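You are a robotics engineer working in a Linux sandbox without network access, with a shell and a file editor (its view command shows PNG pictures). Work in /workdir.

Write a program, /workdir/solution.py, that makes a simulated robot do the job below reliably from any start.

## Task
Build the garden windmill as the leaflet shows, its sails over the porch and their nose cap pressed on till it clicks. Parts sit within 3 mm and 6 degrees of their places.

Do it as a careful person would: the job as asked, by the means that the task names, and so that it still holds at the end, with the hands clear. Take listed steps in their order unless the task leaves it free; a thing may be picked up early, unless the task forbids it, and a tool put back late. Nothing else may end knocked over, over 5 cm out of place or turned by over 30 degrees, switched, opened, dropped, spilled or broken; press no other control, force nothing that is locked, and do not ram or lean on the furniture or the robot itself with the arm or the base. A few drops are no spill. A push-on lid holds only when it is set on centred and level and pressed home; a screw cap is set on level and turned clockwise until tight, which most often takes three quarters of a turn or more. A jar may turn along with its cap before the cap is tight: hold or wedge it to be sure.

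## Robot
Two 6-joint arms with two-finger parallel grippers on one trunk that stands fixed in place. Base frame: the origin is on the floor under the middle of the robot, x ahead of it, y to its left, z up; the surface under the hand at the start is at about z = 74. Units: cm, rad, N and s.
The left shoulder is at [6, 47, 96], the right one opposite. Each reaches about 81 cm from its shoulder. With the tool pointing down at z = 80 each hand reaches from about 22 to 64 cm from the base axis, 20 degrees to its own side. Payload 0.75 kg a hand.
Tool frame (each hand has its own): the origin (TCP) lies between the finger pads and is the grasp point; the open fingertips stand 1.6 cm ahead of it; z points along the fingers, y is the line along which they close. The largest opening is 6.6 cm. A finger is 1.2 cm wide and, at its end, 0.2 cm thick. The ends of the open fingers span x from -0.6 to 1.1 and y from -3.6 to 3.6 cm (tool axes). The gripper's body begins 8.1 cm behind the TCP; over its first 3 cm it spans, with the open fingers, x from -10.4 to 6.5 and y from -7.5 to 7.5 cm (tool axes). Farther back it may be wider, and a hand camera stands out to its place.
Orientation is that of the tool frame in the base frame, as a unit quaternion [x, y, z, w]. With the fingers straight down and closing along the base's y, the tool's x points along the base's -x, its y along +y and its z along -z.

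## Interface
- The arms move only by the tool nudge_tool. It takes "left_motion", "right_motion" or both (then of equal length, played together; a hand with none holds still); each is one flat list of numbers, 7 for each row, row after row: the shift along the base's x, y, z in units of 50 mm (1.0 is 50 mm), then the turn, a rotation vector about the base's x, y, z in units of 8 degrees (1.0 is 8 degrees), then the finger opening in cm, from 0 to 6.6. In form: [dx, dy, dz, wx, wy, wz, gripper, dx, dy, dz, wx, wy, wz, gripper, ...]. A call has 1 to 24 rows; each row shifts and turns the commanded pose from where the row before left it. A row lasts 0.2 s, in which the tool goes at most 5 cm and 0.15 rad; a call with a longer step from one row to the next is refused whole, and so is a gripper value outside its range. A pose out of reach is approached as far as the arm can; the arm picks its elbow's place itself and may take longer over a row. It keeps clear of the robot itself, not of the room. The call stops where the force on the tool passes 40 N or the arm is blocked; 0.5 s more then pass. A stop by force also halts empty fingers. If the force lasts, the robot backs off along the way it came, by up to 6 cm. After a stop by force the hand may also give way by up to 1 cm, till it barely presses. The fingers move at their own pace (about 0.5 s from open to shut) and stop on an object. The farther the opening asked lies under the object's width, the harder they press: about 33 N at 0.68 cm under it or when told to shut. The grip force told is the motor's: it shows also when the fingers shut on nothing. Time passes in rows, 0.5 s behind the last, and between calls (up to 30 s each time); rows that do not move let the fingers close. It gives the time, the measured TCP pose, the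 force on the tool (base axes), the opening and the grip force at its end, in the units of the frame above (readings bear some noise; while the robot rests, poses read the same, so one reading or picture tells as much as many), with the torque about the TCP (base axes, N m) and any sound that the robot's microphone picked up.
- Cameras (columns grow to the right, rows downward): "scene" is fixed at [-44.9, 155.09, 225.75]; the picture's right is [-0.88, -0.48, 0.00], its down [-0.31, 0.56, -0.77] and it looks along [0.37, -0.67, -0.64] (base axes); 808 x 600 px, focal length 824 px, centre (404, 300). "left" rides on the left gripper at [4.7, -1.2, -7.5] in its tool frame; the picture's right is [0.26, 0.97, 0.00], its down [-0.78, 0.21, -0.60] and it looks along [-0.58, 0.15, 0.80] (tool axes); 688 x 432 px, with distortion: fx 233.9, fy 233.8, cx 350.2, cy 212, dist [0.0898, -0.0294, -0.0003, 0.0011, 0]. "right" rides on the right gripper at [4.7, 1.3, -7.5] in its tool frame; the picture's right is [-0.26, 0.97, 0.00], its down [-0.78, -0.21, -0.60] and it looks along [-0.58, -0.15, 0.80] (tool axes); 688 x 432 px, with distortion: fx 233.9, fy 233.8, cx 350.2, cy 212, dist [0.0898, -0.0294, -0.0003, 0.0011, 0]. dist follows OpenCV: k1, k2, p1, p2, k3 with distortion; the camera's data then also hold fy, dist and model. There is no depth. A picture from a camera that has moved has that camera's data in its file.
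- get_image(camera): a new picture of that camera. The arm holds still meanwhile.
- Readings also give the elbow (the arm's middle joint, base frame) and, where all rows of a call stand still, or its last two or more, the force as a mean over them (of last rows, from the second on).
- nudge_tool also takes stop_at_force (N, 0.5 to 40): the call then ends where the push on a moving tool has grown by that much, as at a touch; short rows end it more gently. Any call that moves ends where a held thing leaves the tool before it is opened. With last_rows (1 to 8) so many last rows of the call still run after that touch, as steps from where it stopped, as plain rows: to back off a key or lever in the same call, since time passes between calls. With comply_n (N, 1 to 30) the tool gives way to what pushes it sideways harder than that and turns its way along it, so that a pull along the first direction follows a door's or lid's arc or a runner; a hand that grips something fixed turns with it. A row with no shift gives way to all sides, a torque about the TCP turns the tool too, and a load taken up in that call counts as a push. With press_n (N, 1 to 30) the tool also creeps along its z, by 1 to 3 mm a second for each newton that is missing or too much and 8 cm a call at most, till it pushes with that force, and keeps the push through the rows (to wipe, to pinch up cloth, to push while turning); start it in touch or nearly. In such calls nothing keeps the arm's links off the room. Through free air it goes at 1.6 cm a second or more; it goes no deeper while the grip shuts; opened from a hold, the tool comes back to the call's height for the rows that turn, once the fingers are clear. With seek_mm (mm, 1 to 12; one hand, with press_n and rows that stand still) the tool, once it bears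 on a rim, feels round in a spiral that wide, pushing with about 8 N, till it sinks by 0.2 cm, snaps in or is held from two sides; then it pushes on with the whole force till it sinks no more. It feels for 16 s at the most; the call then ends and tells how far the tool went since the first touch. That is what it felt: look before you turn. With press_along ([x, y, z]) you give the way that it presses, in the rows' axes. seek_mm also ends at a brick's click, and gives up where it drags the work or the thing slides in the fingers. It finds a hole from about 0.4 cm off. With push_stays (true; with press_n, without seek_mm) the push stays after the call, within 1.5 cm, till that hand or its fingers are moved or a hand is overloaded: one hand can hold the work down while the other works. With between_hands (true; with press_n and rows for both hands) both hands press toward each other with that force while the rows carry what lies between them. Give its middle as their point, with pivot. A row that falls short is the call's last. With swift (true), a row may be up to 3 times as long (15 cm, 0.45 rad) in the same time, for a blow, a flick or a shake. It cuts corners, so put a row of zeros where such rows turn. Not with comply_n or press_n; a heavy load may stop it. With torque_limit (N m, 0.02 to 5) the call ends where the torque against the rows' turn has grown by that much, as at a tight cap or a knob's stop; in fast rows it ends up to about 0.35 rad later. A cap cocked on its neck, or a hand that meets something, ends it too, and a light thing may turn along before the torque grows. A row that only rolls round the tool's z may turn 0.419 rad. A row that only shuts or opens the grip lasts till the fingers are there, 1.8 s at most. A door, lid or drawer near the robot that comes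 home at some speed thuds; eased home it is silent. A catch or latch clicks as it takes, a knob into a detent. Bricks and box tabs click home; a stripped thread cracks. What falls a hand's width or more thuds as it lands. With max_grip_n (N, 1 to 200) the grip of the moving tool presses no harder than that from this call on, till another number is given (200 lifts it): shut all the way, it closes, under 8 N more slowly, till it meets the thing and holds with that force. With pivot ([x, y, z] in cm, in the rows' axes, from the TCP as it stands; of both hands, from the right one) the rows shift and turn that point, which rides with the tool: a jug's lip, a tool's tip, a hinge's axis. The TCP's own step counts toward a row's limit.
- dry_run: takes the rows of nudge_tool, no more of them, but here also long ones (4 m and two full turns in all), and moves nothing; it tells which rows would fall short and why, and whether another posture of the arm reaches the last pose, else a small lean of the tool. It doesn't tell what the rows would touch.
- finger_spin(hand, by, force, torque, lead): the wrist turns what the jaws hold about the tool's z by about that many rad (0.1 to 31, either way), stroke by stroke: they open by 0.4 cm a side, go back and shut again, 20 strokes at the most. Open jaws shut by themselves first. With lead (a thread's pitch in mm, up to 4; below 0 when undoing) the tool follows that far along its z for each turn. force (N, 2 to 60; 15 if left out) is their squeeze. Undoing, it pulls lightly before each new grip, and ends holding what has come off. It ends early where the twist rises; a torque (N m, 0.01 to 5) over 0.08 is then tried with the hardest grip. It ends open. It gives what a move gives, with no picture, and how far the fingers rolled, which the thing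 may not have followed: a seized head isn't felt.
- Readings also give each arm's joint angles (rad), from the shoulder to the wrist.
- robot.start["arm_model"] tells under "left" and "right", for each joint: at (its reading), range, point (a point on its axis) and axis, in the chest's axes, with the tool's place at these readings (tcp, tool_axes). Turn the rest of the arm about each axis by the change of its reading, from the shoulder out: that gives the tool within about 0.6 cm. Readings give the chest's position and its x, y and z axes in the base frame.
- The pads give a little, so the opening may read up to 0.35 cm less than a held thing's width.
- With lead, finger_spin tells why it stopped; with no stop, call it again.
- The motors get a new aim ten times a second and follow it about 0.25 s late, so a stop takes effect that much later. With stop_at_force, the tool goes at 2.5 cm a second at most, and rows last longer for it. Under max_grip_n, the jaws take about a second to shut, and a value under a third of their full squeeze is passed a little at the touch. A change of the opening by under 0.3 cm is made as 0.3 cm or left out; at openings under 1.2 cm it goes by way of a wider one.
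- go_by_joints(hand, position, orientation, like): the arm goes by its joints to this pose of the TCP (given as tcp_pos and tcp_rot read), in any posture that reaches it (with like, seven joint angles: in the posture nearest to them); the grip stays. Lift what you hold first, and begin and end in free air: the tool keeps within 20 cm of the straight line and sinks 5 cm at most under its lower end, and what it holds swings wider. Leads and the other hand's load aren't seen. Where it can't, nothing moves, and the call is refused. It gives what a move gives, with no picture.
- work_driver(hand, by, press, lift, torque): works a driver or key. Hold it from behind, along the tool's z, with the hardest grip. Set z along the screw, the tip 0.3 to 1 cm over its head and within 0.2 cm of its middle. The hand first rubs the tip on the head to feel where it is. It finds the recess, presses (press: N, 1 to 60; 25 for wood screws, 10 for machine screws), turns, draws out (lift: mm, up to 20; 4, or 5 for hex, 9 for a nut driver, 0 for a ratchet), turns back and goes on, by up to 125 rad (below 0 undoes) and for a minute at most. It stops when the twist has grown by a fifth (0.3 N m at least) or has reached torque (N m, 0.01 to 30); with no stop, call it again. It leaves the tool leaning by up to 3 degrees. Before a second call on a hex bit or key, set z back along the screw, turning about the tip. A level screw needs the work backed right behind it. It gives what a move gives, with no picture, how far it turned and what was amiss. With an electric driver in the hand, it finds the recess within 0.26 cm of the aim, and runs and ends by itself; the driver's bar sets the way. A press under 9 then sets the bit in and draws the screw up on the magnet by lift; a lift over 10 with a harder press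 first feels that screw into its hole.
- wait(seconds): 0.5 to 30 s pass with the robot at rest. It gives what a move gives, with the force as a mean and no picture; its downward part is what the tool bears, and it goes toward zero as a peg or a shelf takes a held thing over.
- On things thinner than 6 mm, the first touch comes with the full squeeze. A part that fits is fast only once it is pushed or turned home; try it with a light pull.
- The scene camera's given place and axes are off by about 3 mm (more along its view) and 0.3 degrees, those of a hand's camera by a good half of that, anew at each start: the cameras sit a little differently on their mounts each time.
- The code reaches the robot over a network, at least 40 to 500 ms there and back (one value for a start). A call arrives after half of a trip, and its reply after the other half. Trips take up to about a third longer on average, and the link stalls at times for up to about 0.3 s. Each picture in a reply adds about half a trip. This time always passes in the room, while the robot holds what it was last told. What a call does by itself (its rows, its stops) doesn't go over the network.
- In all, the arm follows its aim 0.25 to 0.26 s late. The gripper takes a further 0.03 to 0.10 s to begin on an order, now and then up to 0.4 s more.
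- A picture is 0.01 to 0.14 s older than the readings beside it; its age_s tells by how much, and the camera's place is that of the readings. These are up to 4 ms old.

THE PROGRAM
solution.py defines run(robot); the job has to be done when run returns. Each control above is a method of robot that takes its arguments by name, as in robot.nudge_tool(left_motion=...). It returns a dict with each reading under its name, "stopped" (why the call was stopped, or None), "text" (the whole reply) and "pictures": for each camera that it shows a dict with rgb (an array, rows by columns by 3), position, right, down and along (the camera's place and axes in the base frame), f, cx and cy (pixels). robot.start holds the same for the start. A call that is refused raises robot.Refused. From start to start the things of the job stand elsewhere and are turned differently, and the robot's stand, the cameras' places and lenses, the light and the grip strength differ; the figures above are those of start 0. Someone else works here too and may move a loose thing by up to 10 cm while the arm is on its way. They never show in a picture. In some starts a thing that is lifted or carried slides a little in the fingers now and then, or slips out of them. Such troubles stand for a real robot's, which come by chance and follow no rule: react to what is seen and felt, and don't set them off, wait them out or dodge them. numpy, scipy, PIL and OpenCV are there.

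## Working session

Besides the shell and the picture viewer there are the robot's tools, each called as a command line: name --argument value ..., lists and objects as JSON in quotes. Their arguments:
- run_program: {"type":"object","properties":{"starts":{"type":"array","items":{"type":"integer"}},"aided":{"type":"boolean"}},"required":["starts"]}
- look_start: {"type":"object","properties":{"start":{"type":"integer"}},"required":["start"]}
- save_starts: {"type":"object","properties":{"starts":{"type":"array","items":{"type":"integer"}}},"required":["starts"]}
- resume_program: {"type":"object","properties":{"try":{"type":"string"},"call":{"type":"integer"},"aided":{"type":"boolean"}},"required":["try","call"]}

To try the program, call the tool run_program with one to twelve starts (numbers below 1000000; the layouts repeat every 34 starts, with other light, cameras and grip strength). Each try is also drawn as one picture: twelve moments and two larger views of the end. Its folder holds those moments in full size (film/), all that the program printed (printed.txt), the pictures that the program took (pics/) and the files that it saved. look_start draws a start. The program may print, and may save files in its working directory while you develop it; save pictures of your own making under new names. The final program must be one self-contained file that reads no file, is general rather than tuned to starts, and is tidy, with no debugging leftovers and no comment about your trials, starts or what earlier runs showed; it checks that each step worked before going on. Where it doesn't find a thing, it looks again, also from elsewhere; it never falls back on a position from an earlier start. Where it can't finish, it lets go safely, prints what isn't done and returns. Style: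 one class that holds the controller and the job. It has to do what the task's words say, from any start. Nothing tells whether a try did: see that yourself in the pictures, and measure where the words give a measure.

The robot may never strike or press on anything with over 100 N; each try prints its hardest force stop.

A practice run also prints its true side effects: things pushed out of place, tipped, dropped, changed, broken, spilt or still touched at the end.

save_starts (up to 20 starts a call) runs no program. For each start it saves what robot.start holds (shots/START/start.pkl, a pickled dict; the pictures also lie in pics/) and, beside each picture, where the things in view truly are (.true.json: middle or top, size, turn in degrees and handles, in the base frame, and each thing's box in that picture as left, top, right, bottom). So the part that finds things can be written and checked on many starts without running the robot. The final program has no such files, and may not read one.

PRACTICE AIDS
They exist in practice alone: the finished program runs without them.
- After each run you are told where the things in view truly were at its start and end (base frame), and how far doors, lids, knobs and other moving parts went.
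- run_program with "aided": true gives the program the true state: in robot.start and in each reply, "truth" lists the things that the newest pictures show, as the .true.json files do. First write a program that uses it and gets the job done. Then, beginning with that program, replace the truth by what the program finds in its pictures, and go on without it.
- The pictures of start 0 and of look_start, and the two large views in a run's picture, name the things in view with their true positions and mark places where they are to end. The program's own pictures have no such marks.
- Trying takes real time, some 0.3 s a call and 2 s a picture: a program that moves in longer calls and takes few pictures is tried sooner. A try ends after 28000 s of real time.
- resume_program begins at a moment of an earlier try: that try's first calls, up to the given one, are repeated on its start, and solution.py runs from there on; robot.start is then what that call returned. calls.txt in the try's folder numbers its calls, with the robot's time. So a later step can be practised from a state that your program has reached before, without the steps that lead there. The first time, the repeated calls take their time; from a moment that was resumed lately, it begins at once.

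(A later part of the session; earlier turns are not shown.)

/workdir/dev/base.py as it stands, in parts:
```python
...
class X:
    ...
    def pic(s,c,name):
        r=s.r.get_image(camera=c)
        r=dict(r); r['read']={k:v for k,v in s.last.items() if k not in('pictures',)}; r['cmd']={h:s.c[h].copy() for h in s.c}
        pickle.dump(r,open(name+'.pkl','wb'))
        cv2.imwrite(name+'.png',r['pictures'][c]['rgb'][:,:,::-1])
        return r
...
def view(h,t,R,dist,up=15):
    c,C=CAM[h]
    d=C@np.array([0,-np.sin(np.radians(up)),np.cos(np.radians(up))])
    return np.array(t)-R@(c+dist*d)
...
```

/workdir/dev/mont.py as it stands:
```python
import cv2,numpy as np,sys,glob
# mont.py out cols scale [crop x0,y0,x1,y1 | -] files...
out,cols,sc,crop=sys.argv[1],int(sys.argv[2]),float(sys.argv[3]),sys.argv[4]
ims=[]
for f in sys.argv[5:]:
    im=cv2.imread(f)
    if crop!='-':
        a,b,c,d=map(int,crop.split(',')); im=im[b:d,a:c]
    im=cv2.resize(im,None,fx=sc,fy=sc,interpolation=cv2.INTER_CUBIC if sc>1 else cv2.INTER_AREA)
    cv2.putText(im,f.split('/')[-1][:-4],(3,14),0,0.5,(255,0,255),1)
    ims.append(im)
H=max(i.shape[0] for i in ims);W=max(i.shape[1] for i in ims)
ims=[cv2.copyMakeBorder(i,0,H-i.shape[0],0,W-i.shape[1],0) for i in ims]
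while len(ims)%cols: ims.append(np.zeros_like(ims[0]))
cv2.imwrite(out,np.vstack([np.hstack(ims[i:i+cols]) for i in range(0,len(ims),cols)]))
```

View /workdir/tmp/a.png

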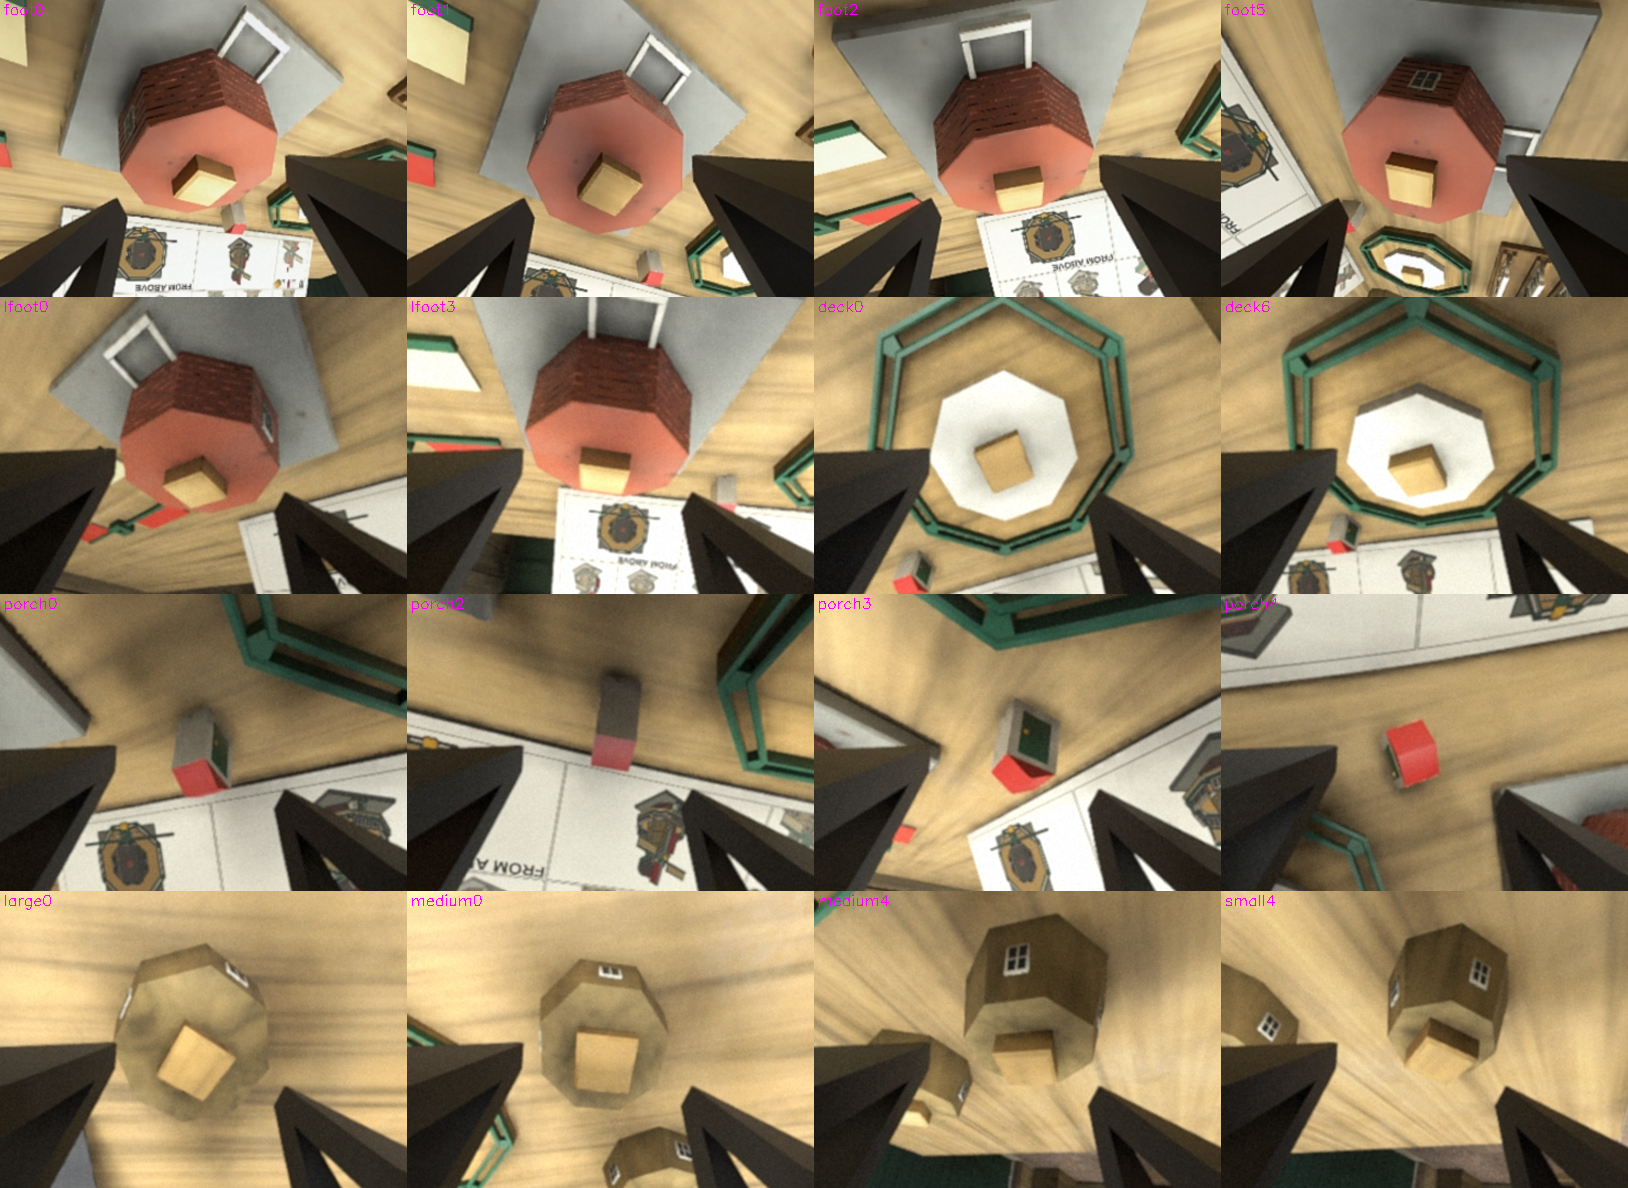

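```bash
cd /workdir; R=runs/008_start0; python3 dev/mont.py tmp/a.png 4 1.1 170,0,540,270 $R/shaft[0456].png $R/roof[456].png $R/floor4.png $R/white[015].png $R/red6.png $R/rack[045].png $R/nose1.png
```

```text
(no output)
```

View /workdir/tmp/a.png

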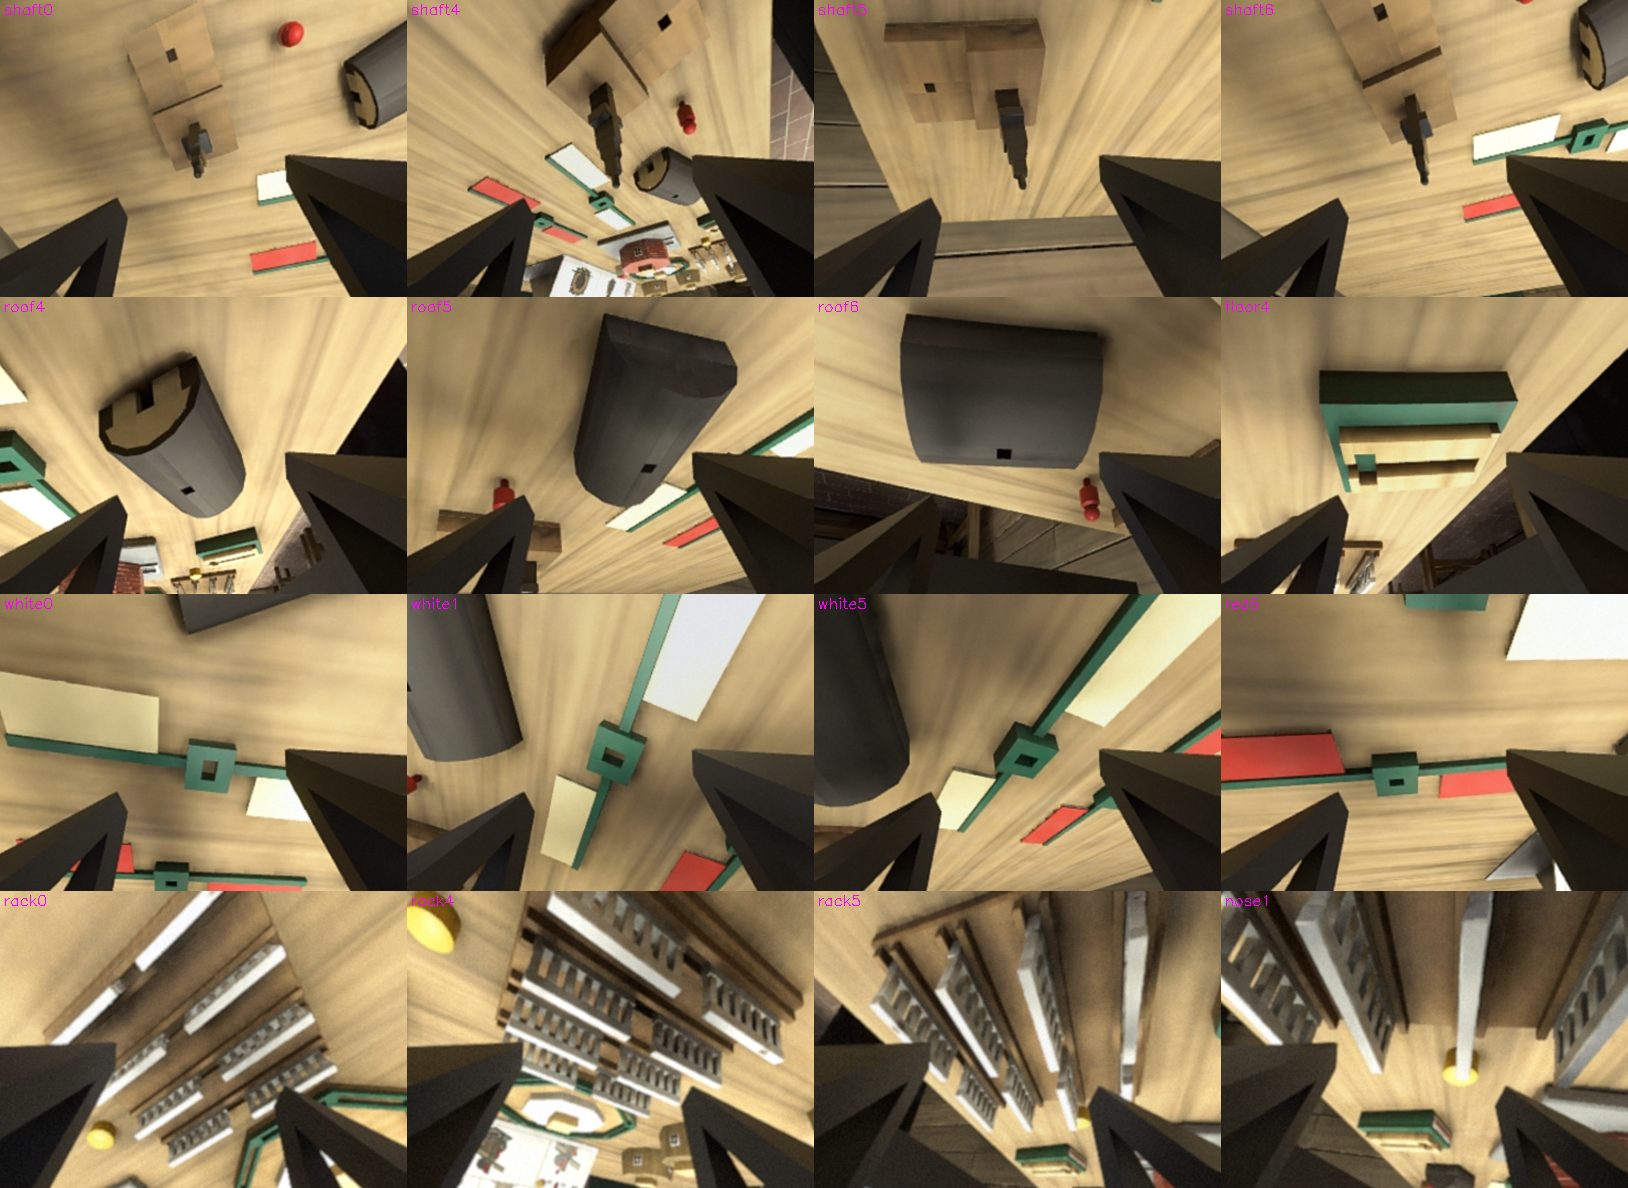

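```bash
cd /workdir; mkdir -p src; cat > src/a_geom.py <<'E'
"""Builds the garden windmill with two arms, guided by the cameras.

Every part has a solid model. Its edges are fitted to the pictures, which gives the place of the
part, of the hand's camera and of whatever the hand holds. Lengths are in cm, angles in rad.
"""
from types import SimpleNamespace as Bag

import cv2
import numpy as np
from scipy.spatial import ConvexHull
from scipy.spatial.transform import Rotation

DEG = np.pi / 180
TABLE = 74.0
HANDS = ("left", "right")


# ---------------------------------------------------------------- poses

def rot_x(a):
    c, s = np.cos(a), np.sin(a)
    return np.array([[1, 0, 0], [0, c, -s], [0, s, c]])


def rot_y(a):
    c, s = np.cos(a), np.sin(a)
    return np.array([[c, 0, s], [0, 1, 0], [-s, 0, c]])


def rot_z(a):
    c, s = np.cos(a), np.sin(a)
    return np.array([[c, -s, 0], [s, c, 0], [0, 0, 1]])


def frame(position=(0, 0, 0), axes=np.eye(3)):
    pose = np.eye(4)
    pose[:3, :3], pose[:3, 3] = axes, position
    return pose


def upright(x, y, z, yaw=0.0):
    return frame((x, y, z), rot_z(yaw))


def inverse(pose):
    return frame(-pose[:3, :3].T @ pose[:3, 3], pose[:3, :3].T)


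def apply(pose, points):
    return np.asarray(points) @ pose[:3, :3].T + pose[:3, 3]


def shifted(pose, by):
    return frame(pose[:3, 3] + by, pose[:3, :3])


def twist(step):
    """The pose of a shift and a rotation vector."""
    return frame(step[:3], Rotation.from_rotvec(step[3:]).as_matrix())


def untwist(pose):
    return np.r_[pose[:3, 3], Rotation.from_matrix(pose[:3, :3]).as_rotvec()]


def yaw_of(pose):
    return np.arctan2(pose[1, 0], pose[0, 0])


def wrap(angle, period=2 * np.pi):
    return (angle + period / 2) % period - period / 2


def length(vector):
    return np.linalg.norm(vector, axis=-1)


def unit(vector):
    return vector / (length(vector)[..., None] + 1e-12)

E
cat > dev/vcore.py <<'E'
exec(open('/workdir/src/a_geom.py').read())
np.set_printoptions(precision=3,suppress=True,linewidth=200)
COLOURS=dict(table=(215,180,120),green=(62,122,92),brick=(200,100,78),slab=(155,153,146),white=(238,236,230),pale=(238,198,132),
  thatch=(172,142,86),tar=(80,78,74),red=(230,68,55),cream=(238,230,190),yellow=(245,205,50),rack=(135,98,58),block=(175,130,80),iron=(58,54,50),
  plank=(205,165,102),pane=(50,50,50),door=(40,85,55))
def box(x0,x1,y0,y1,z0,z1): return np.array([(x,y,z) for x in (x0,x1) for y in (y0,y1) for z in (z0,z1)],float)
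def post(w,d,z0,z1): return box(-w/2,w/2,-d/2,d/2,z0,z1)
def lathe(n,*rings):
    a=(np.arange(n)+.5)*2*np.pi/n
    return np.array([(w/2/np.cos(np.pi/n)*np.cos(t),w/2/np.cos(np.pi/n)*np.sin(t),z) for w,z in rings for t in a])
def prism(outline,y0,y1): return np.array([(x,y,z) for y in (y0,y1) for x,z in outline],float)
def around(n,solids): return [(v@rot_z(k*2*np.pi/n).T,c) for k in range(n) for v,c in solids]
def make_model(shapes,spacing=0.25):
    solids=[];ia=[];ib=[];tt=[];base=0
    for verts,colour in shapes:
        hull=ConvexHull(verts)
        _,first=np.unique(hull.equations.round(4)+0.0,axis=0,return_index=True)
        planes=hull.equations[first]
        on=np.abs(verts@planes[:,:3].T+planes[:,3])<1e-3
        for a,b in zip(*np.nonzero(np.triu(on.astype(int)@on.T,1)>=2)):
            n=int(round(length(verts[a]-verts[b])/spacing))
            ia+=[base+a]*n; ib+=[base+b]*n; tt+=list((np.arange(n)+.5)/max(n,1))
        solids.append(Bag(verts=verts,planes=planes,colour=np.array(COLOURS[colour],float))); base+=len(verts)
    V=np.vstack([s.verts for s in solids]); ia,ib,tt=np.array(ia),np.array(ib),np.array(tt)
    P=V[ia]+(V[ib]-V[ia])*tt[:,None]
    keep=np.ones(len(P),bool)
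    for s in solids: keep&=(P@s.planes[:,:3].T+s.planes[:,3]).max(1)>-1e-3
    return Bag(solids=solids,verts=V,points=P[keep],tangents=unit(V[ib]-V[ia])[keep],ia=ia[keep],ib=ib[keep],tt=tt[keep])
def cast(bodies,rays):
    """bodies: (model, pose in camera). rays (M,2) normalised."""
    d=np.c_[rays,np.ones(len(rays))]
    depth=np.full(len(d),np.inf);colour=np.zeros((len(d),3));normal=np.zeros((len(d),3));owner=np.full(len(d),-1)
    for k,(model,pose) in enumerate(bodies):
        def within(verts,idx):
            v=apply(pose,verts)
            if v[:,2].max()<0.3: return idx[:0]
            if v[:,2].min()<0.3: return idx
            v=v[:,:2]/v[:,2:]; r=rays[idx]
            return idx[((r>=v.min(0))&(r<=v.max(0))).all(1)]
        near=within(model.verts,np.arange(len(d)))
        if not len(near): continue
        for s in model.solids:
            i=within(s.verts,near)
            if not len(i): continue
            n=s.planes[:,:3]@pose[:3,:3].T; o=n@pose[:3,3]-s.planes[:,3]
            nd=d[i]@n.T+1e-12; t=o/nd
            tin=np.where(nd<0,t,-np.inf); f=tin.argmax(1); tin=tin.max(1)
            hit=(tin<np.where(nd>0,t,np.inf).min(1))&(tin>0)&(tin<depth[i]); i=i[hit]
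            depth[i]=tin[hit];colour[i]=s.colour;normal[i]=n[f[hit]];owner[i]=k
    return depth,colour,normal,owner
def tones(rgb):
    r,g,b=rgb[...,0],rgb[...,1],rgb[...,2]; s=r+g+b+60
    return np.stack([s/520,3.5*(r-g)/s,1.6*(r+g-2*b)/s],-1)
MAPS={}
def prepare(pic):
    rgb=pic['rgb'];f=pic['f'];h,w=rgb.shape[:2]
    if 'dist' in pic:
        K=np.array([[f,0,pic['cx']],[0,pic['fy'],pic['cy']],[0,0,1]]);K2=K.copy();K2[1,1]=f
        rgb=cv2.undistort(rgb,K,np.array(pic['dist']),None,K2)
    A=np.array([pic['right'],pic['down'],pic['along']]).T
    pose=frame(pic['position'],Rotation.from_matrix(A).as_matrix())
    free=np.zeros((h,w),np.uint8);free[3:-3,3:-3]=1
    free&=cv2.erode((rgb.max(2)>0).astype(np.uint8),np.ones((7,7)))
    return Bag(rgb=rgb,f=f,centre=np.array([pic['cx'],pic['cy']]),pose=pose,free=free,tone=tones(cv2.GaussianBlur(rgb.astype(np.float32),(0,0),0.6)).astype(np.float32))
def project(view,P): return P[...,:2]/np.maximum(P[...,2:],1e-3)*view.f+view.centre
def lookup(img,uv):
    uv=np.asarray(uv,np.float32); sh=uv.shape[:-1]; uv=uv.reshape(sh[0],-1,2)
    out=cv2.remap(img,uv,None,cv2.INTER_LINEAR,borderMode=cv2.BORDER_CONSTANT)
    return out.reshape(sh+img.shape[2:])
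def outline(view,bodies,up,which=None):
    """visible edge samples"""
    P=[];T=[];B=[];I=[]
    for k,(m,pose) in enumerate(bodies):
        if which is not None and k not in which: continue
        p=apply(pose,m.points); ok=(p[:,2]>2)&(lookup(view.free,project(view,p))>0)
        i=np.nonzero(ok)[0]
        P.append(p[i]);T.append(m.tangents[i]@pose[:3,:3].T);B.append(np.full(len(i),k));I.append(i)
    P,T,B,I=map(np.concatenate,(P,T,B,I))
    r=P[:,:2]/P[:,2:]; t=T[:,:2]-r*T[:,2:]; span=length(t)*view.f/P[:,2]; t=unit(t); n=np.c_[-t[:,1],t[:,0]]
    depth,colour,normal,owner=cast(bodies,np.r_[r-2e-4*n,r+2e-4*n]); N=len(P)
    shade=np.where(owner<0,1,0.55+0.45*np.clip(normal@up,-0.3,1)); colour[owner<0]=COLOURS['table']
    tone=tones(colour*shade[:,None]); step=tone[N:]-tone[:N]
    near=np.minimum(depth[:N],depth[N:])
    ok=(np.abs(near-P[:,2])<0.03+0.002*P[:,2])&(length(step)>0.1)
    return Bag(points=P[ok],normals=n[ok],step=step[ok],body=B[ok],index=I[ok],open=((owner[:N]<0)|(owner[N:]<0))[ok],span=span[ok])
def response(change,step,open_):
    size=length(change); cos=(change*unit(step)).sum(-1)/(size+1e-6)
    return size*np.maximum(np.clip(cos,0,1)**2,0.15*open_)
def candidates(view,e,reach):
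    s=np.arange(-reach-1.5,reach+1.6,0.5); uv=project(view,e.points); t=np.c_[e.normals[:,1],-e.normals[:,0]]
    line=uv[:,None]+s[None,:,None]*e.normals[:,None]
    prof=sum(lookup(view.tone,line+k*t[:,None]) for k in (-1.2,0,1.2))/3
    r=response(prof[:,4:]-prof[:,:-4],e.step[:,None],e.open[:,None])
    a,b,c=r[:,:-2],r[:,1:-1],r[:,2:]
    peak=(b>a)&(b>=c)&(b>0.03)
    off=s[3:-3]+0.25*(c-a)/np.maximum(2*b-a-c,1e-6)*peak
    ref=0.04+0.25*length(e.step)[:,None]
    return off,peak*b*b/(b*b+ref*ref)
def jacobian(view,e,pose):
    """pixels along normal per twist of frame `pose` (in camera)."""
    P=e.points; g=np.c_[e.normals,-(e.normals*P[:,:2]).sum(1)/P[:,2]]*view.f/P[:,2:]
    g=g@pose[:3,:3]; p=apply(inverse(pose),P)
    return np.c_[g,np.cross(p,g)]
def solve(J,off,q,info,pull,sigmas,wt=1):
    x=np.zeros(J.shape[1]); rows=np.arange(len(J))
    for sg in sigmas:
        d=off-(J@x)[:,None]; like=q/(1+(d/sg)**2)**2; b=like.argmax(1)
        w=like[rows,b]*wt; y=off[rows,b]
        H=(J*w[:,None]).T@J/sg**2*0.25+info
        x=np.linalg.solve(H,(J*w[:,None]).T@y/sg**2*0.25+pull)
    return x,H,w,y-J@x
def slide(view,e,reach,step=2):
    if not hasattr(view,'grad'):
        t=cv2.GaussianBlur(view.tone,(0,0),1.3); view.grad=[cv2.Sobel(t,-1,1,0)/2,cv2.Sobel(t,-1,0,1)/2]
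    k=np.linspace(0,len(e.points)-1,min(200,len(e.points))).astype(int)
    g=np.arange(-reach,reach+1,step); S=np.stack(np.meshgrid(g,g),-1).reshape(-1,2)
    uv=project(view,e.points[k])[:,None]+S
    ch=lookup(view.grad[0],uv)*e.normals[k,0,None,None]+lookup(view.grad[1],uv)*e.normals[k,1,None,None]
    r=response(ch,e.step[k,None],e.open[k,None]); ref=0.04+0.25*length(e.step[k])[:,None]
    sc=(r*r/(r*r+ref*ref)).mean(0)
    return S[sc.argmax()],sc.max()
def draw(view,e,box=None,scale=3,w=None):
    uv=project(view,e.points)
    if box is None:
        box=np.r_[np.maximum(uv.min(0)-12,0),uv.max(0)+12].astype(int)
    im=cv2.resize(view.rgb[box[1]:box[3],box[0]:box[2],::-1],None,fx=scale,fy=scale,interpolation=cv2.INTER_CUBIC)
    for i,p in enumerate((uv-box[:2]+.5)*scale-.5):
        cv2.circle(im,tuple(int(round(v*16)) for v in p),16,(255,255,0) if w is None or w[i]>0.25 else (255,0,255),-1,cv2.LINE_AA,4)
    return im
def sheet(ims,cols,size,name):
    out=[]
    for im in ims:
        s=min(size[0]/im.shape[1],size[1]/im.shape[0]); im=cv2.resize(im,None,fx=s,fy=s,interpolation=cv2.INTER_AREA)
        out.append(cv2.copyMakeBorder(im,0,max(0,size[1]-im.shape[0]),0,max(0,size[0]-im.shape[1]),0)[:size[1],:size[0]])
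    while len(out)%cols: out.append(np.zeros_like(out[0]))
    cv2.imwrite(name,np.vstack([np.hstack(out[i:i+cols]) for i in range(0,len(out),cols)]))
E
cat > dev/shapes.py <<'E'
from vcore import *
def window(w,h,z,y_of,t=0.06,f=0.2):
    def pl(w,z0,z1,t): return np.array([(x,-y_of(zz)-d,zz) for x in (-w/2,w/2) for zz in (z0,z1) for d in (-0.05,t)])
    return [(pl(w,z-h/2,z+h/2,t),'white')]
def foot(p):
    return [(post(15,15,0,p.hs),'slab'),(lathe(8,(p.w0,p.hs),(p.w1,p.h)),'brick'),(post(p.peg,p.peg,p.h,p.top),'pale'),
      (box(-p.fx-p.ft,-p.fx,-p.fy,-p.w0/2+.1,p.hs,p.fz),'white'),(box(p.fx,p.fx+p.ft,-p.fy,-p.w0/2+.1,p.hs,p.fz),'white'),(box(-p.fx-p.ft,p.fx+p.ft,-p.fy-p.ft,-p.fy,p.hs,p.fz),'white')]
def deck(p):
    t=np.tan(np.pi/8)
    def wall(a,b): return np.array([(s*r*t,-r,z) for s in (-1,1) for r in (a,b) for z in (p.hp,p.hw)])
    c=np.array([(p.sl,-p.r1,0),(p.sl,-p.r2,0)]); c2=(c*[-1,1,1])@rot_z(np.pi/4).T
    c=np.vstack([c,c2,[(p.r2*t,-p.r2,0)]])
    return [(lathe(8,(2*p.r3,p.z0),(2*p.r3,p.hp)),'plank'),(lathe(8,(p.wc,0),(p.wc,p.h)),'white'),(post(p.peg,p.peg,p.h,p.top),'pale')]+around(8,[(wall(p.r0,p.r1),'green'),(wall(p.r2,p.r3),'green'),(np.vstack([c+[0,0,p.hp],c+[0,0,p.hw]]),'green')])
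def storey(p):
    return [(lathe(8,(p.w0,0),(p.w1,p.h)),'thatch'),(post(p.peg,p.peg,p.h,p.top),'pale')]+around(4,window(p.ww,p.wh,p.wz,lambda z:(p.w0+(p.w1-p.w0)*z/p.h)/2))
def floor(p):
    s=[(box(-p.w/2,p.w/2,-p.l/2,p.l/2,0,p.h),'green'),(box(-p.tx,p.tx,p.ge,p.tb,p.h,p.top),'pale')]
    for k in (-1,1):
        s+=[(box(k*p.gx,k*p.tx,p.c1,p.ge,p.h,p.top),'pale'),(box(k*p.gx,k*p.tx,p.tf,p.c0,p.h,p.top),'pale'),(box(k*p.cx,k*p.tx,p.c0,p.c1,p.h,p.top),'pale')]
    return s
def porch(p):
    return [(box(-p.w/2,p.w/2,-p.d/2,p.d/2,0,p.h),'white'),(prism([(-p.rw/2,p.h),(p.rw/2,p.h),(0,p.top)],-p.d/2,p.d/2),'red'),(box(-p.dw/2,p.dw/2,-p.d/2-.05,-p.d/2+.05,p.d0,p.d1),'door')]
def railing(p):
    return [(post(5.4,.5,0,p.b),'white'),(post(5.4,.5,p.t,3.2),'white')]+[(post(p.bw,p.bt,p.b,p.t)+[(k-3)*p.sp,0,0],'white') for k in range(7)]
def rack(p):
    s=[(post(p.w,p.l,0,p.h),'rack')]
    for k in range(4):
        y=(k-1.5)*p.row
        s+=[(box(-p.rl/2,p.rl/2,y+j*p.g,y+j*p.g2,p.h,p.hr),'rack') for j in (-1,1)]
        s+=[(v+[j*p.col/2,y,1.0],c) for j in (-1,1) for v,c in railing(p)]
    return s
def sails(col):
    def f(p):
        a=p.hub/2
        return around(2,[(box(p.hx/2,a,-p.huby/2,p.huby/2,0,p.h),'green'),(box(-p.hx/2,p.hx/2,p.hy/2,p.huby/2,0,p.h),'green'),(box(a,p.L,-p.sw/2,p.sw/2,p.s0,p.s1),'green'),(box(p.b0,p.b1,p.sw/2,p.bw,p.z0,p.z1),col)])
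    return f
def roof(p):
    arc=[(p.w/2*np.cos(a),p.h0+(p.h-p.h0)*np.sin(a)) for a in np.linspace(0,np.pi,11)]
    return [(prism([(-p.w/2,0),(p.w/2,0)]+arc,-p.l/2,p.l/2),'tar')]
S=dict(
 foot=(foot,dict(hs=.8,w0=9.6,w1=9.2,h=6,peg=2.8,top=7.2,fx=1.45,ft=.3,fy=6.8,fz=1.3),[]),
 deck=(deck,dict(z0=0,hp=.8,hw=1.5,r0=6.9,r1=7.25,r2=7.95,r3=8.3,sl=2.8,wc=9.2,h=2,peg=2.8,top=3.2),['r3','top']),
 large=(storey,dict(w0=9.2,w1=8,h=4.6,peg=2.8,top=5.8,ww=1.3,wh=1.7,wz=2.3),['w0','top']),
 medium=(storey,dict(w0=8,w1=6.8,h=4.4,peg=2.8,top=5.6,ww=1.3,wh=1.7,wz=2.2),['w0','top']),
 small=(storey,dict(w0=6.8,w1=5.6,h=4.2,peg=2.8,top=5.4,ww=1.3,wh=1.7,wz=2.1),['w0','top']),
 floor=(floor,dict(w=5.8,l=7.8,h=1.8,top=2.6,tx=1.85,tb=3.0,ge=2.5,gx=.55,c0=-3.3,c1=-2.4,cx=1.1,tf=-3.9),['w','l']),
 porch=(porch,dict(w=2.6,d=1.7,h=3,rw=2.6,top=3.9,dw=1.5,d0=.3,d1=2.6),['w','top']),
 rack=(rack,dict(w=15,l=13.6,h=1,row=3.4,rl=14,g=.35,g2=.65,hr=1.6,col=7,b=.8,t=2.7,bw=.4,bt=.4,sp=.8),['row','col']),
 white=(sails('cream'),dict(hub=2.4,huby=2.4,hx=.9,hy=1.3,h=1.2,L=11,sw=.5,s0=0,s1=.6,b0=3,b1=11,bw=3.2,z0=0,z1=.3),['hub']),
 red=(sails('red'),dict(hub=2.4,huby=2.4,hx=.9,hy=.7,h=1.2,L=11,sw=.5,s0=0,s1=.6,b0=3,b1=11,bw=3.2,z0=0,z1=.3),['hub']),
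 roof=(roof,dict(w=5.8,l=7.8,h0=1.2,h=4),['l']),
)
POSE=dict(foot=(47.8,-4.8,-94),deck=(51.1,18.55,-86),large=(59.3,39,-27),medium=(46,34.9,79),small=(30.8,38.8,-144),floor=(30.9,-6.6,108),porch=(58.6,7.4,-173),rack=(34.1,15.35,-88.5),white=(46,-27,90),red=(55,-26,100),roof=(35,-27.7,20))
import pickle,glob,json,os
def load(f):
    r=pickle.load(open(f,'rb')); h=list(r['pictures'])[0]; v=prepare(r['pictures'][h]); v.hand=h; v.name=f.split('/')[-1][:-4]; v.rec=r
    poly={'right':[[(280,176),(292,198),(250,432),(0,432),(0,280),(90,262),(150,250)],[(426,137),(688,140),(688,432),(560,432),(426,170)]],
          'left':[[(272,134),(275,170),(130,432),(0,432),(0,130)],[(424,175),(560,245),(688,275),(688,432),(455,432),(415,198)]]}.get(h,[])
    for p in poly: cv2.fillPoly(v.free,[np.array(p)],0)
    return v
def ortho(v,pose,z,ext,res=40):
    """pose: object in camera"""
    xs=np.arange(ext[0],ext[1],1/res); ys=np.arange(ext[3],ext[2],-1/res); X,Y=np.meshgrid(xs,ys)
    uv=project(v,apply(pose,np.stack([X,Y,np.full_like(X,z)],-1)))
    im=cv2.remap(v.rgb[:,:,::-1],uv.astype(np.float32),None,cv2.INTER_CUBIC)
    for x in range(int(np.ceil(ext[0])),int(ext[1])+1):
        for y in range(int(np.ceil(ext[2])),int(ext[3])+1):
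            cv2.drawMarker(im,(int(round((x-ext[0])*res)),int(round((ext[3]-y)*res))),(255,0,255) if x and y else (255,255,0),0,5)
    return im
E
cat > dev/o1.py <<'E'
from shapes import *
ims=[]
for n in ['foot1','lfoot0','deck0','floor0','floor2','medium0','medium2','white0','white2','red0','roof0','rack0']:
    v=load(f'/workdir/runs/008_start0/{n}.pkl'); k=n[:-1].replace('lfoot','foot')
    m=make_model(S[k][0](Bag(**S[k][1]))); x,y,a=POSE[k]
    T=inverse(v.pose)@upright(x,y,74,a*DEG)
    ims.append(draw(v,outline(v,[(m,T)],T[:3,2]),np.array([170,0,540,270]),2))
sheet(ims,4,(410,300),'/workdir/tmp/a.png')
E
cd dev; time python3 o1.py
```

```text
real	0m1.935s
user	0m1.151s
sys	0m0.359s
```

View /workdir/tmp/a.png

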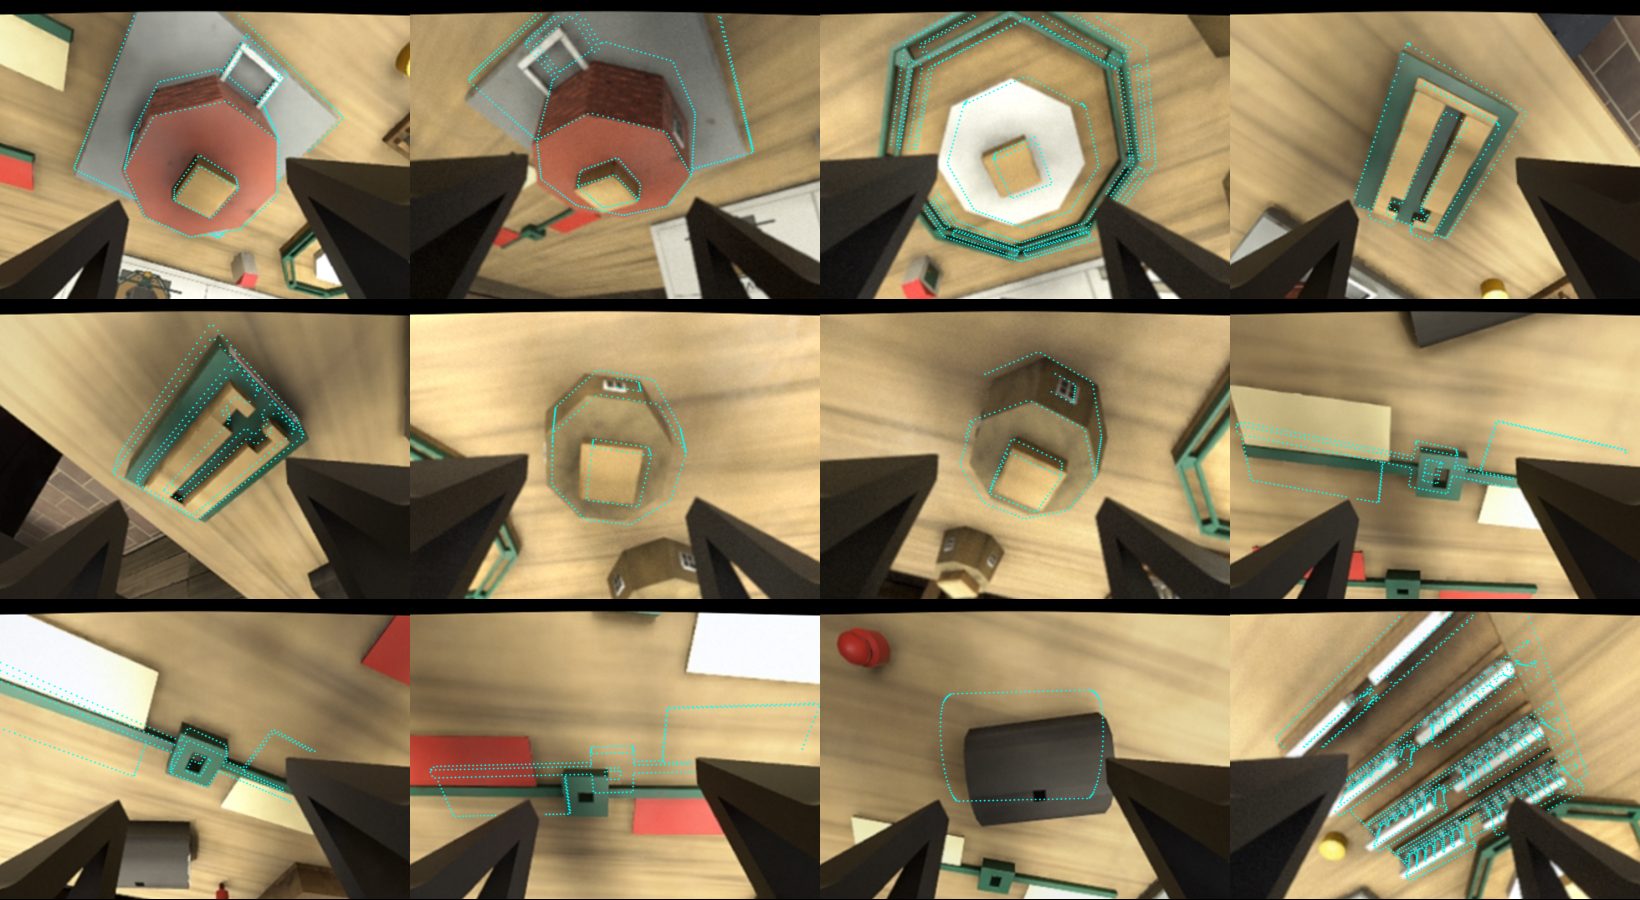

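```bash
cd /workdir/dev; sed -i 's/(box(p.b0,p.b1,p.sw\/2,p.bw,p.z0,p.z1),col)/(box(p.b0,p.b1,-p.bw,-p.sw\/2,p.z0,p.z1),col)/; s/red=(55,-26,100),roof=(35,-27.7,20)/red=(56.5,-27,101),roof=(35.5,-26.4,18)/; s/white=(46,-27,90)/white=(46.3,-26.8,88)/' shapes.py
cat > dims.py <<'E'
from shapes import *
import sys
def fit1(v,m,T,first):
    T0=T.copy()
    if first:
        e=outline(v,[(m,T)],T[:3,2]); s,sc=slide(v,e,24)
        T=shifted(T,np.r_[s*e.points[:,2].mean()/v.f,0])
    for reach,sig in (([(10,[5,4,3]),(8,[3,2,2])] if first else [])+[(5,[2,1.5,1])]):
        e=outline(v,[(m,T)],T[:3,2]); off,q=candidates(v,e,reach)
        x,H,w,r=solve(jacobian(v,e,T),off,q,np.diag([1,1,1,400,400,400.]),0,sig)
        T=T@twist(x)
    return T
def run(k,files,T0=None,iters=(3,3,2,2,1.5,1,1,.8,.8)):
    f,p,fixed=S[k]; p=dict(p); names=[n for n in p if n not in fixed]; p0=dict(p)
    vs=[load(x) for x in files]; x,y,a=POSE[k]
    m=make_model(f(Bag(**p)),0.15)
    Ts=[fit1(v,m,inverse(v.pose)@upright(x,y,74,a*DEG),True) for v in vs]
    for sg in iters:
        m=make_model(f(Bag(**p)),0.15); D=[]
        for n in names:
            V=np.vstack([s for s,c in f(Bag(**{**p,n:p[n]+1e-3}))]); dV=(V-m.verts)/1e-3
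            D.append(dV[m.ia]+(dV[m.ib]-dV[m.ia])*m.tt[:,None])
        D=np.array(D); Js=[];Q=[];es=[]
        for i,(v,T) in enumerate(zip(vs,Ts)):
            e=outline(v,[(m,T)],T[:3,2]); off,q=candidates(v,e,8); j=jacobian(v,e,T)
            J=np.zeros((len(j),len(names)+6*len(vs))); J[:,:len(names)]=np.einsum('nk,pnk->np',j[:,:3],D[:,e.index]); J[:,len(names)+6*i:][:,:6]=j
            Js.append(J);Q.append(q);es.append(e)
        info=np.diag([10.]*len(names)+[1,1,1,400,400,400]*len(vs))
        x,H,w,r=solve(np.vstack(Js),off,np.vstack(Q),info,0,[sg]*5)
        for i,n in enumerate(names): p[n]+=x[i]
        Ts=[T@twist(x[len(names)+6*i:][:6]) for i,T in enumerate(Ts)]
    sd=np.sqrt(np.diag(np.linalg.inv(H)))
    print(k,' '.join(f'{n}={p[n]:.2f}({sd[i]*100:.0f})' for i,n in enumerate(names)),'inl',(w>.25).mean().round(2),'rms',np.sqrt((w*r*r).sum()/w.sum()).round(2))
    W=[v.pose@T for v,T in zip(vs,Ts)]; print('   pos',np.mean([t[:3,3] for t in W],0),'yaw',np.mean([yaw_of(t) for t in W])/DEG)
    ws=np.split(w,np.cumsum([len(q) for q in Q])[:-1])
    pickle.dump((files,Ts,p),open(f'/workdir/tmp/fit_{k}.pkl','wb'))
    return [draw(v,e,None,3,w) for v,e,w in zip(vs,es,ws)]
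if __name__=='__main__':
    ims=[]
    for k in sys.argv[2:]:
        files=sorted(glob.glob(f'/workdir/runs/008_start0/*{k}?.pkl'))
        o=run(k,files); n=int(sys.argv[1]); ims+=[o[i] for i in np.linspace(0,len(o)-1,n).astype(int)]
    sheet(ims,4,(410,330),'/workdir/tmp/a.png')
E
time python3 dims.py 2 foot deck floor medium white roof rack porch; python3 - <<'E'
from dims import *
for k in ('large','small','red'): run(k,sorted(glob.glob(f'/workdir/runs/008_start0/*{k}?.pkl')))
E
```

```text
Traceback (most recent call last):
  File "/workdir/dev/dims.py", line 42, in <module>
    o=run(k,files); n=int(sys.argv[1]); ims+=[o[i] for i in np.linspace(0,len(o)-1,n).astype(int)]
  File "/workdir/dev/dims.py", line 29, in run
    x,H,w,r=solve(np.vstack(Js),off,np.vstack(Q),info,0,[sg]*5)
            ~~~~~^^^^^^^^^^^^^^^^^^^^^^^^^^^^^^^^^^^^^^^^^^^^^^
  File "/workdir/dev/vcore.py", line 107, in solve
    d=off-(J@x)[:,None]; like=q/(1+(d/sg)**2)**2; b=like.argmax(1)
      ~~~^~~~~~~~~~~~~~
ValueError: operands could not be broadcast together with shapes (742,33) (10483,1) 

real	0m2.875s
user	0m1.649s
sys	0m0.406s
Traceback (most recent call last):
  File "<stdin>", line 2, in <module>
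  File "/workdir/dev/dims.py", line 29, in run
    x,H,w,r=solve(np.vstack(Js),off,np.vstack(Q),info,0,[sg]*5)
            ~~~~~^^^^^^^^^^^^^^^^^^^^^^^^^^^^^^^^^^^^^^^^^^^^^^
  File "/workdir/dev/vcore.py", line 107, in solve
    d=off-(J@x)[:,None]; like=q/(1+(d/sg)**2)**2; b=like.argmax(1)
      ~~~^~~~~~~~~~~~~~
ValueError: operands could not be broadcast together with shapes (477,33) (1914,1) 
```

View /workdir/tmp/a.png

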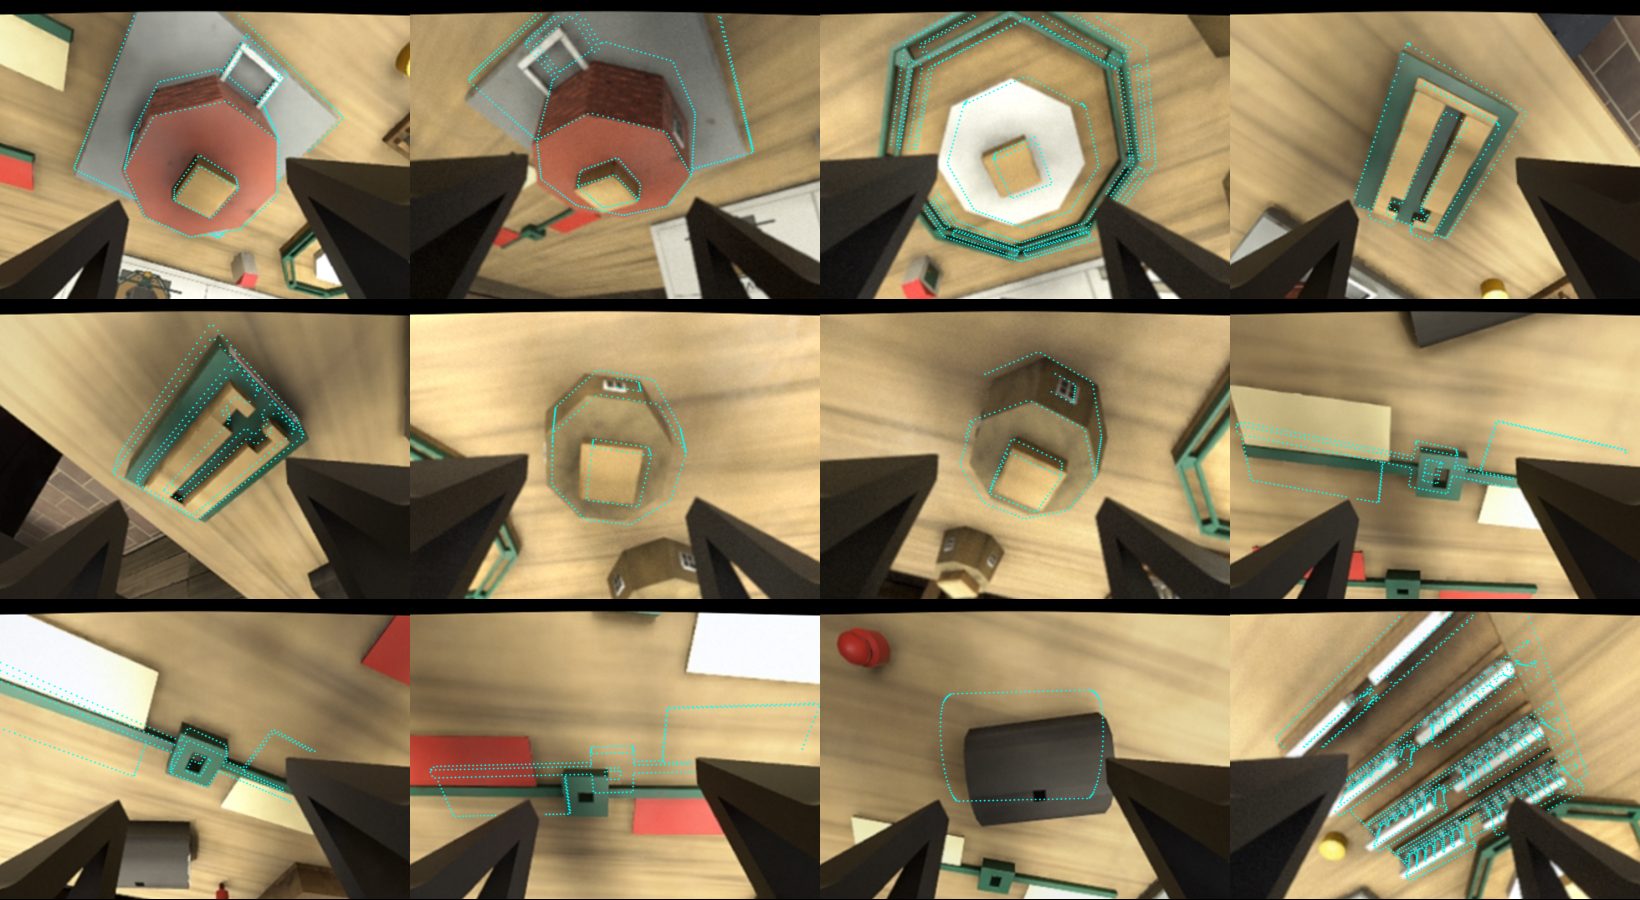

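```bash
cd /workdir/dev; sed -i 's/Js=\[\];Q=\[\];es=\[\]/Js=[];Q=[];es=[];O=[]/; s/Js.append(J);/Js.append(J);O.append(off);/; s/solve(np.vstack(Js),off,/solve(np.vstack(Js),np.vstack(O),/' dims.py
time python3 dims.py 2 foot deck floor medium white roof rack porch; python3 - <<'E'
from dims import *
for k in ('large','small','red'): run(k,sorted(glob.glob(f'/workdir/runs/008_start0/*{k}?.pkl')))
E
```

```text
foot hs=1.04(6) w0=9.48(2) w1=9.62(1) h=5.48(5) peg=3.04(1) top=6.76(6) fx=1.36(1) ft=0.35(1) fy=6.76(1) fz=1.58(5) inl 0.62 rms 0.29
   pos [47.993 -5.105 74.088] yaw -92.7729638904902
deck z0=0.17(8) hp=1.30(2) hw=1.74(2) r0=7.11(1) r1=7.42(1) r2=8.01(1) sl=2.72(1) wc=9.29(1) h=2.06(2) peg=2.99(1) inl 0.68 rms 0.27
   pos [51.134 18.084 73.547] yaw -85.28863051836954
floor h=1.73(5) top=2.60(5) tx=1.86(1) tb=3.41(2) ge=2.97(3) gx=0.50(1) c0=-2.91(2) c1=-2.05(2) cx=1.11(2) tf=-3.39(2) inl 0.63 rms 0.28
   pos [31.338 -6.714 73.737] yaw 109.30470764050546
medium w1=6.83(3) h=4.37(2) peg=3.03(2) ww=1.28(4) wh=1.39(6) wz=2.07(3) inl 0.57 rms 0.27
   pos [46.004 34.457 73.359] yaw 80.74063580195875
white huby=2.39(3) hx=0.74(3) hy=1.09(3) h=0.88(5) L=9.99(9) sw=0.54(1) s0=-0.04(5) s1=0.37(4) b0=2.75(2) b1=9.96(8) bw=2.93(2) z0=0.20(5) z1=0.21(4) inl 0.77 rms 0.2
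   pos [ 46.181 -26.536  75.867] yaw 94.12933691008678
roof w=5.82(3) h0=1.22(9) h=4.08(4) inl 0.76 rms 0.23
   pos [ 36.007 -26.505  73.902] yaw 25.412406905626572
rack w=14.01(2) l=14.20(9) h=1.00(2) rl=13.53(3) g=0.29(1) g2=0.69(1) hr=1.73(1) b=1.05(1) t=3.13(3) bw=0.39(1) bt=0.33(3) sp=0.82(0) inl 0.35 rms 0.33
   pos [33.634 14.935 73.61 ] yaw -87.06458978687623
porch d=1.78(4) h=3.17(4) rw=2.54(6) dw=1.52(8) d0=0.58(8) d1=2.87(9) inl 0.43 rms 0.26
   pos [58.872  7.208 73.952] yaw -172.6255037860416
large w1=8.08(4) h=4.56(2) peg=3.10(3) ww=1.55(7) wh=1.64(7) wz=2.12(4) inl 0.5 rms 0.3
   pos [59.638 38.747 73.555] yaw -25.817972848679602
small w1=5.58(4) h=4.18(2) peg=2.99(2) ww=1.16(5) wh=1.03(8) wz=1.91(4) inl 0.6 rms 0.28
   pos [30.638 38.341 73.379] yaw -141.68223304665366
red huby=2.41(4) hx=0.84(5) hy=0.57(4) h=0.94(4) L=10.10(12) sw=0.52(1) s0=-0.02(4) s1=0.40(4) b0=2.80(3) b1=10.03(11) bw=2.96(4) z0=0.10(4) z1=0.26(4) inl 0.85 rms 0.25
   pos [ 55.808 -27.444  75.554] yaw 97.66508950270813
real	0m22.702s
user	0m26.144s
sys	0m0.654s
```

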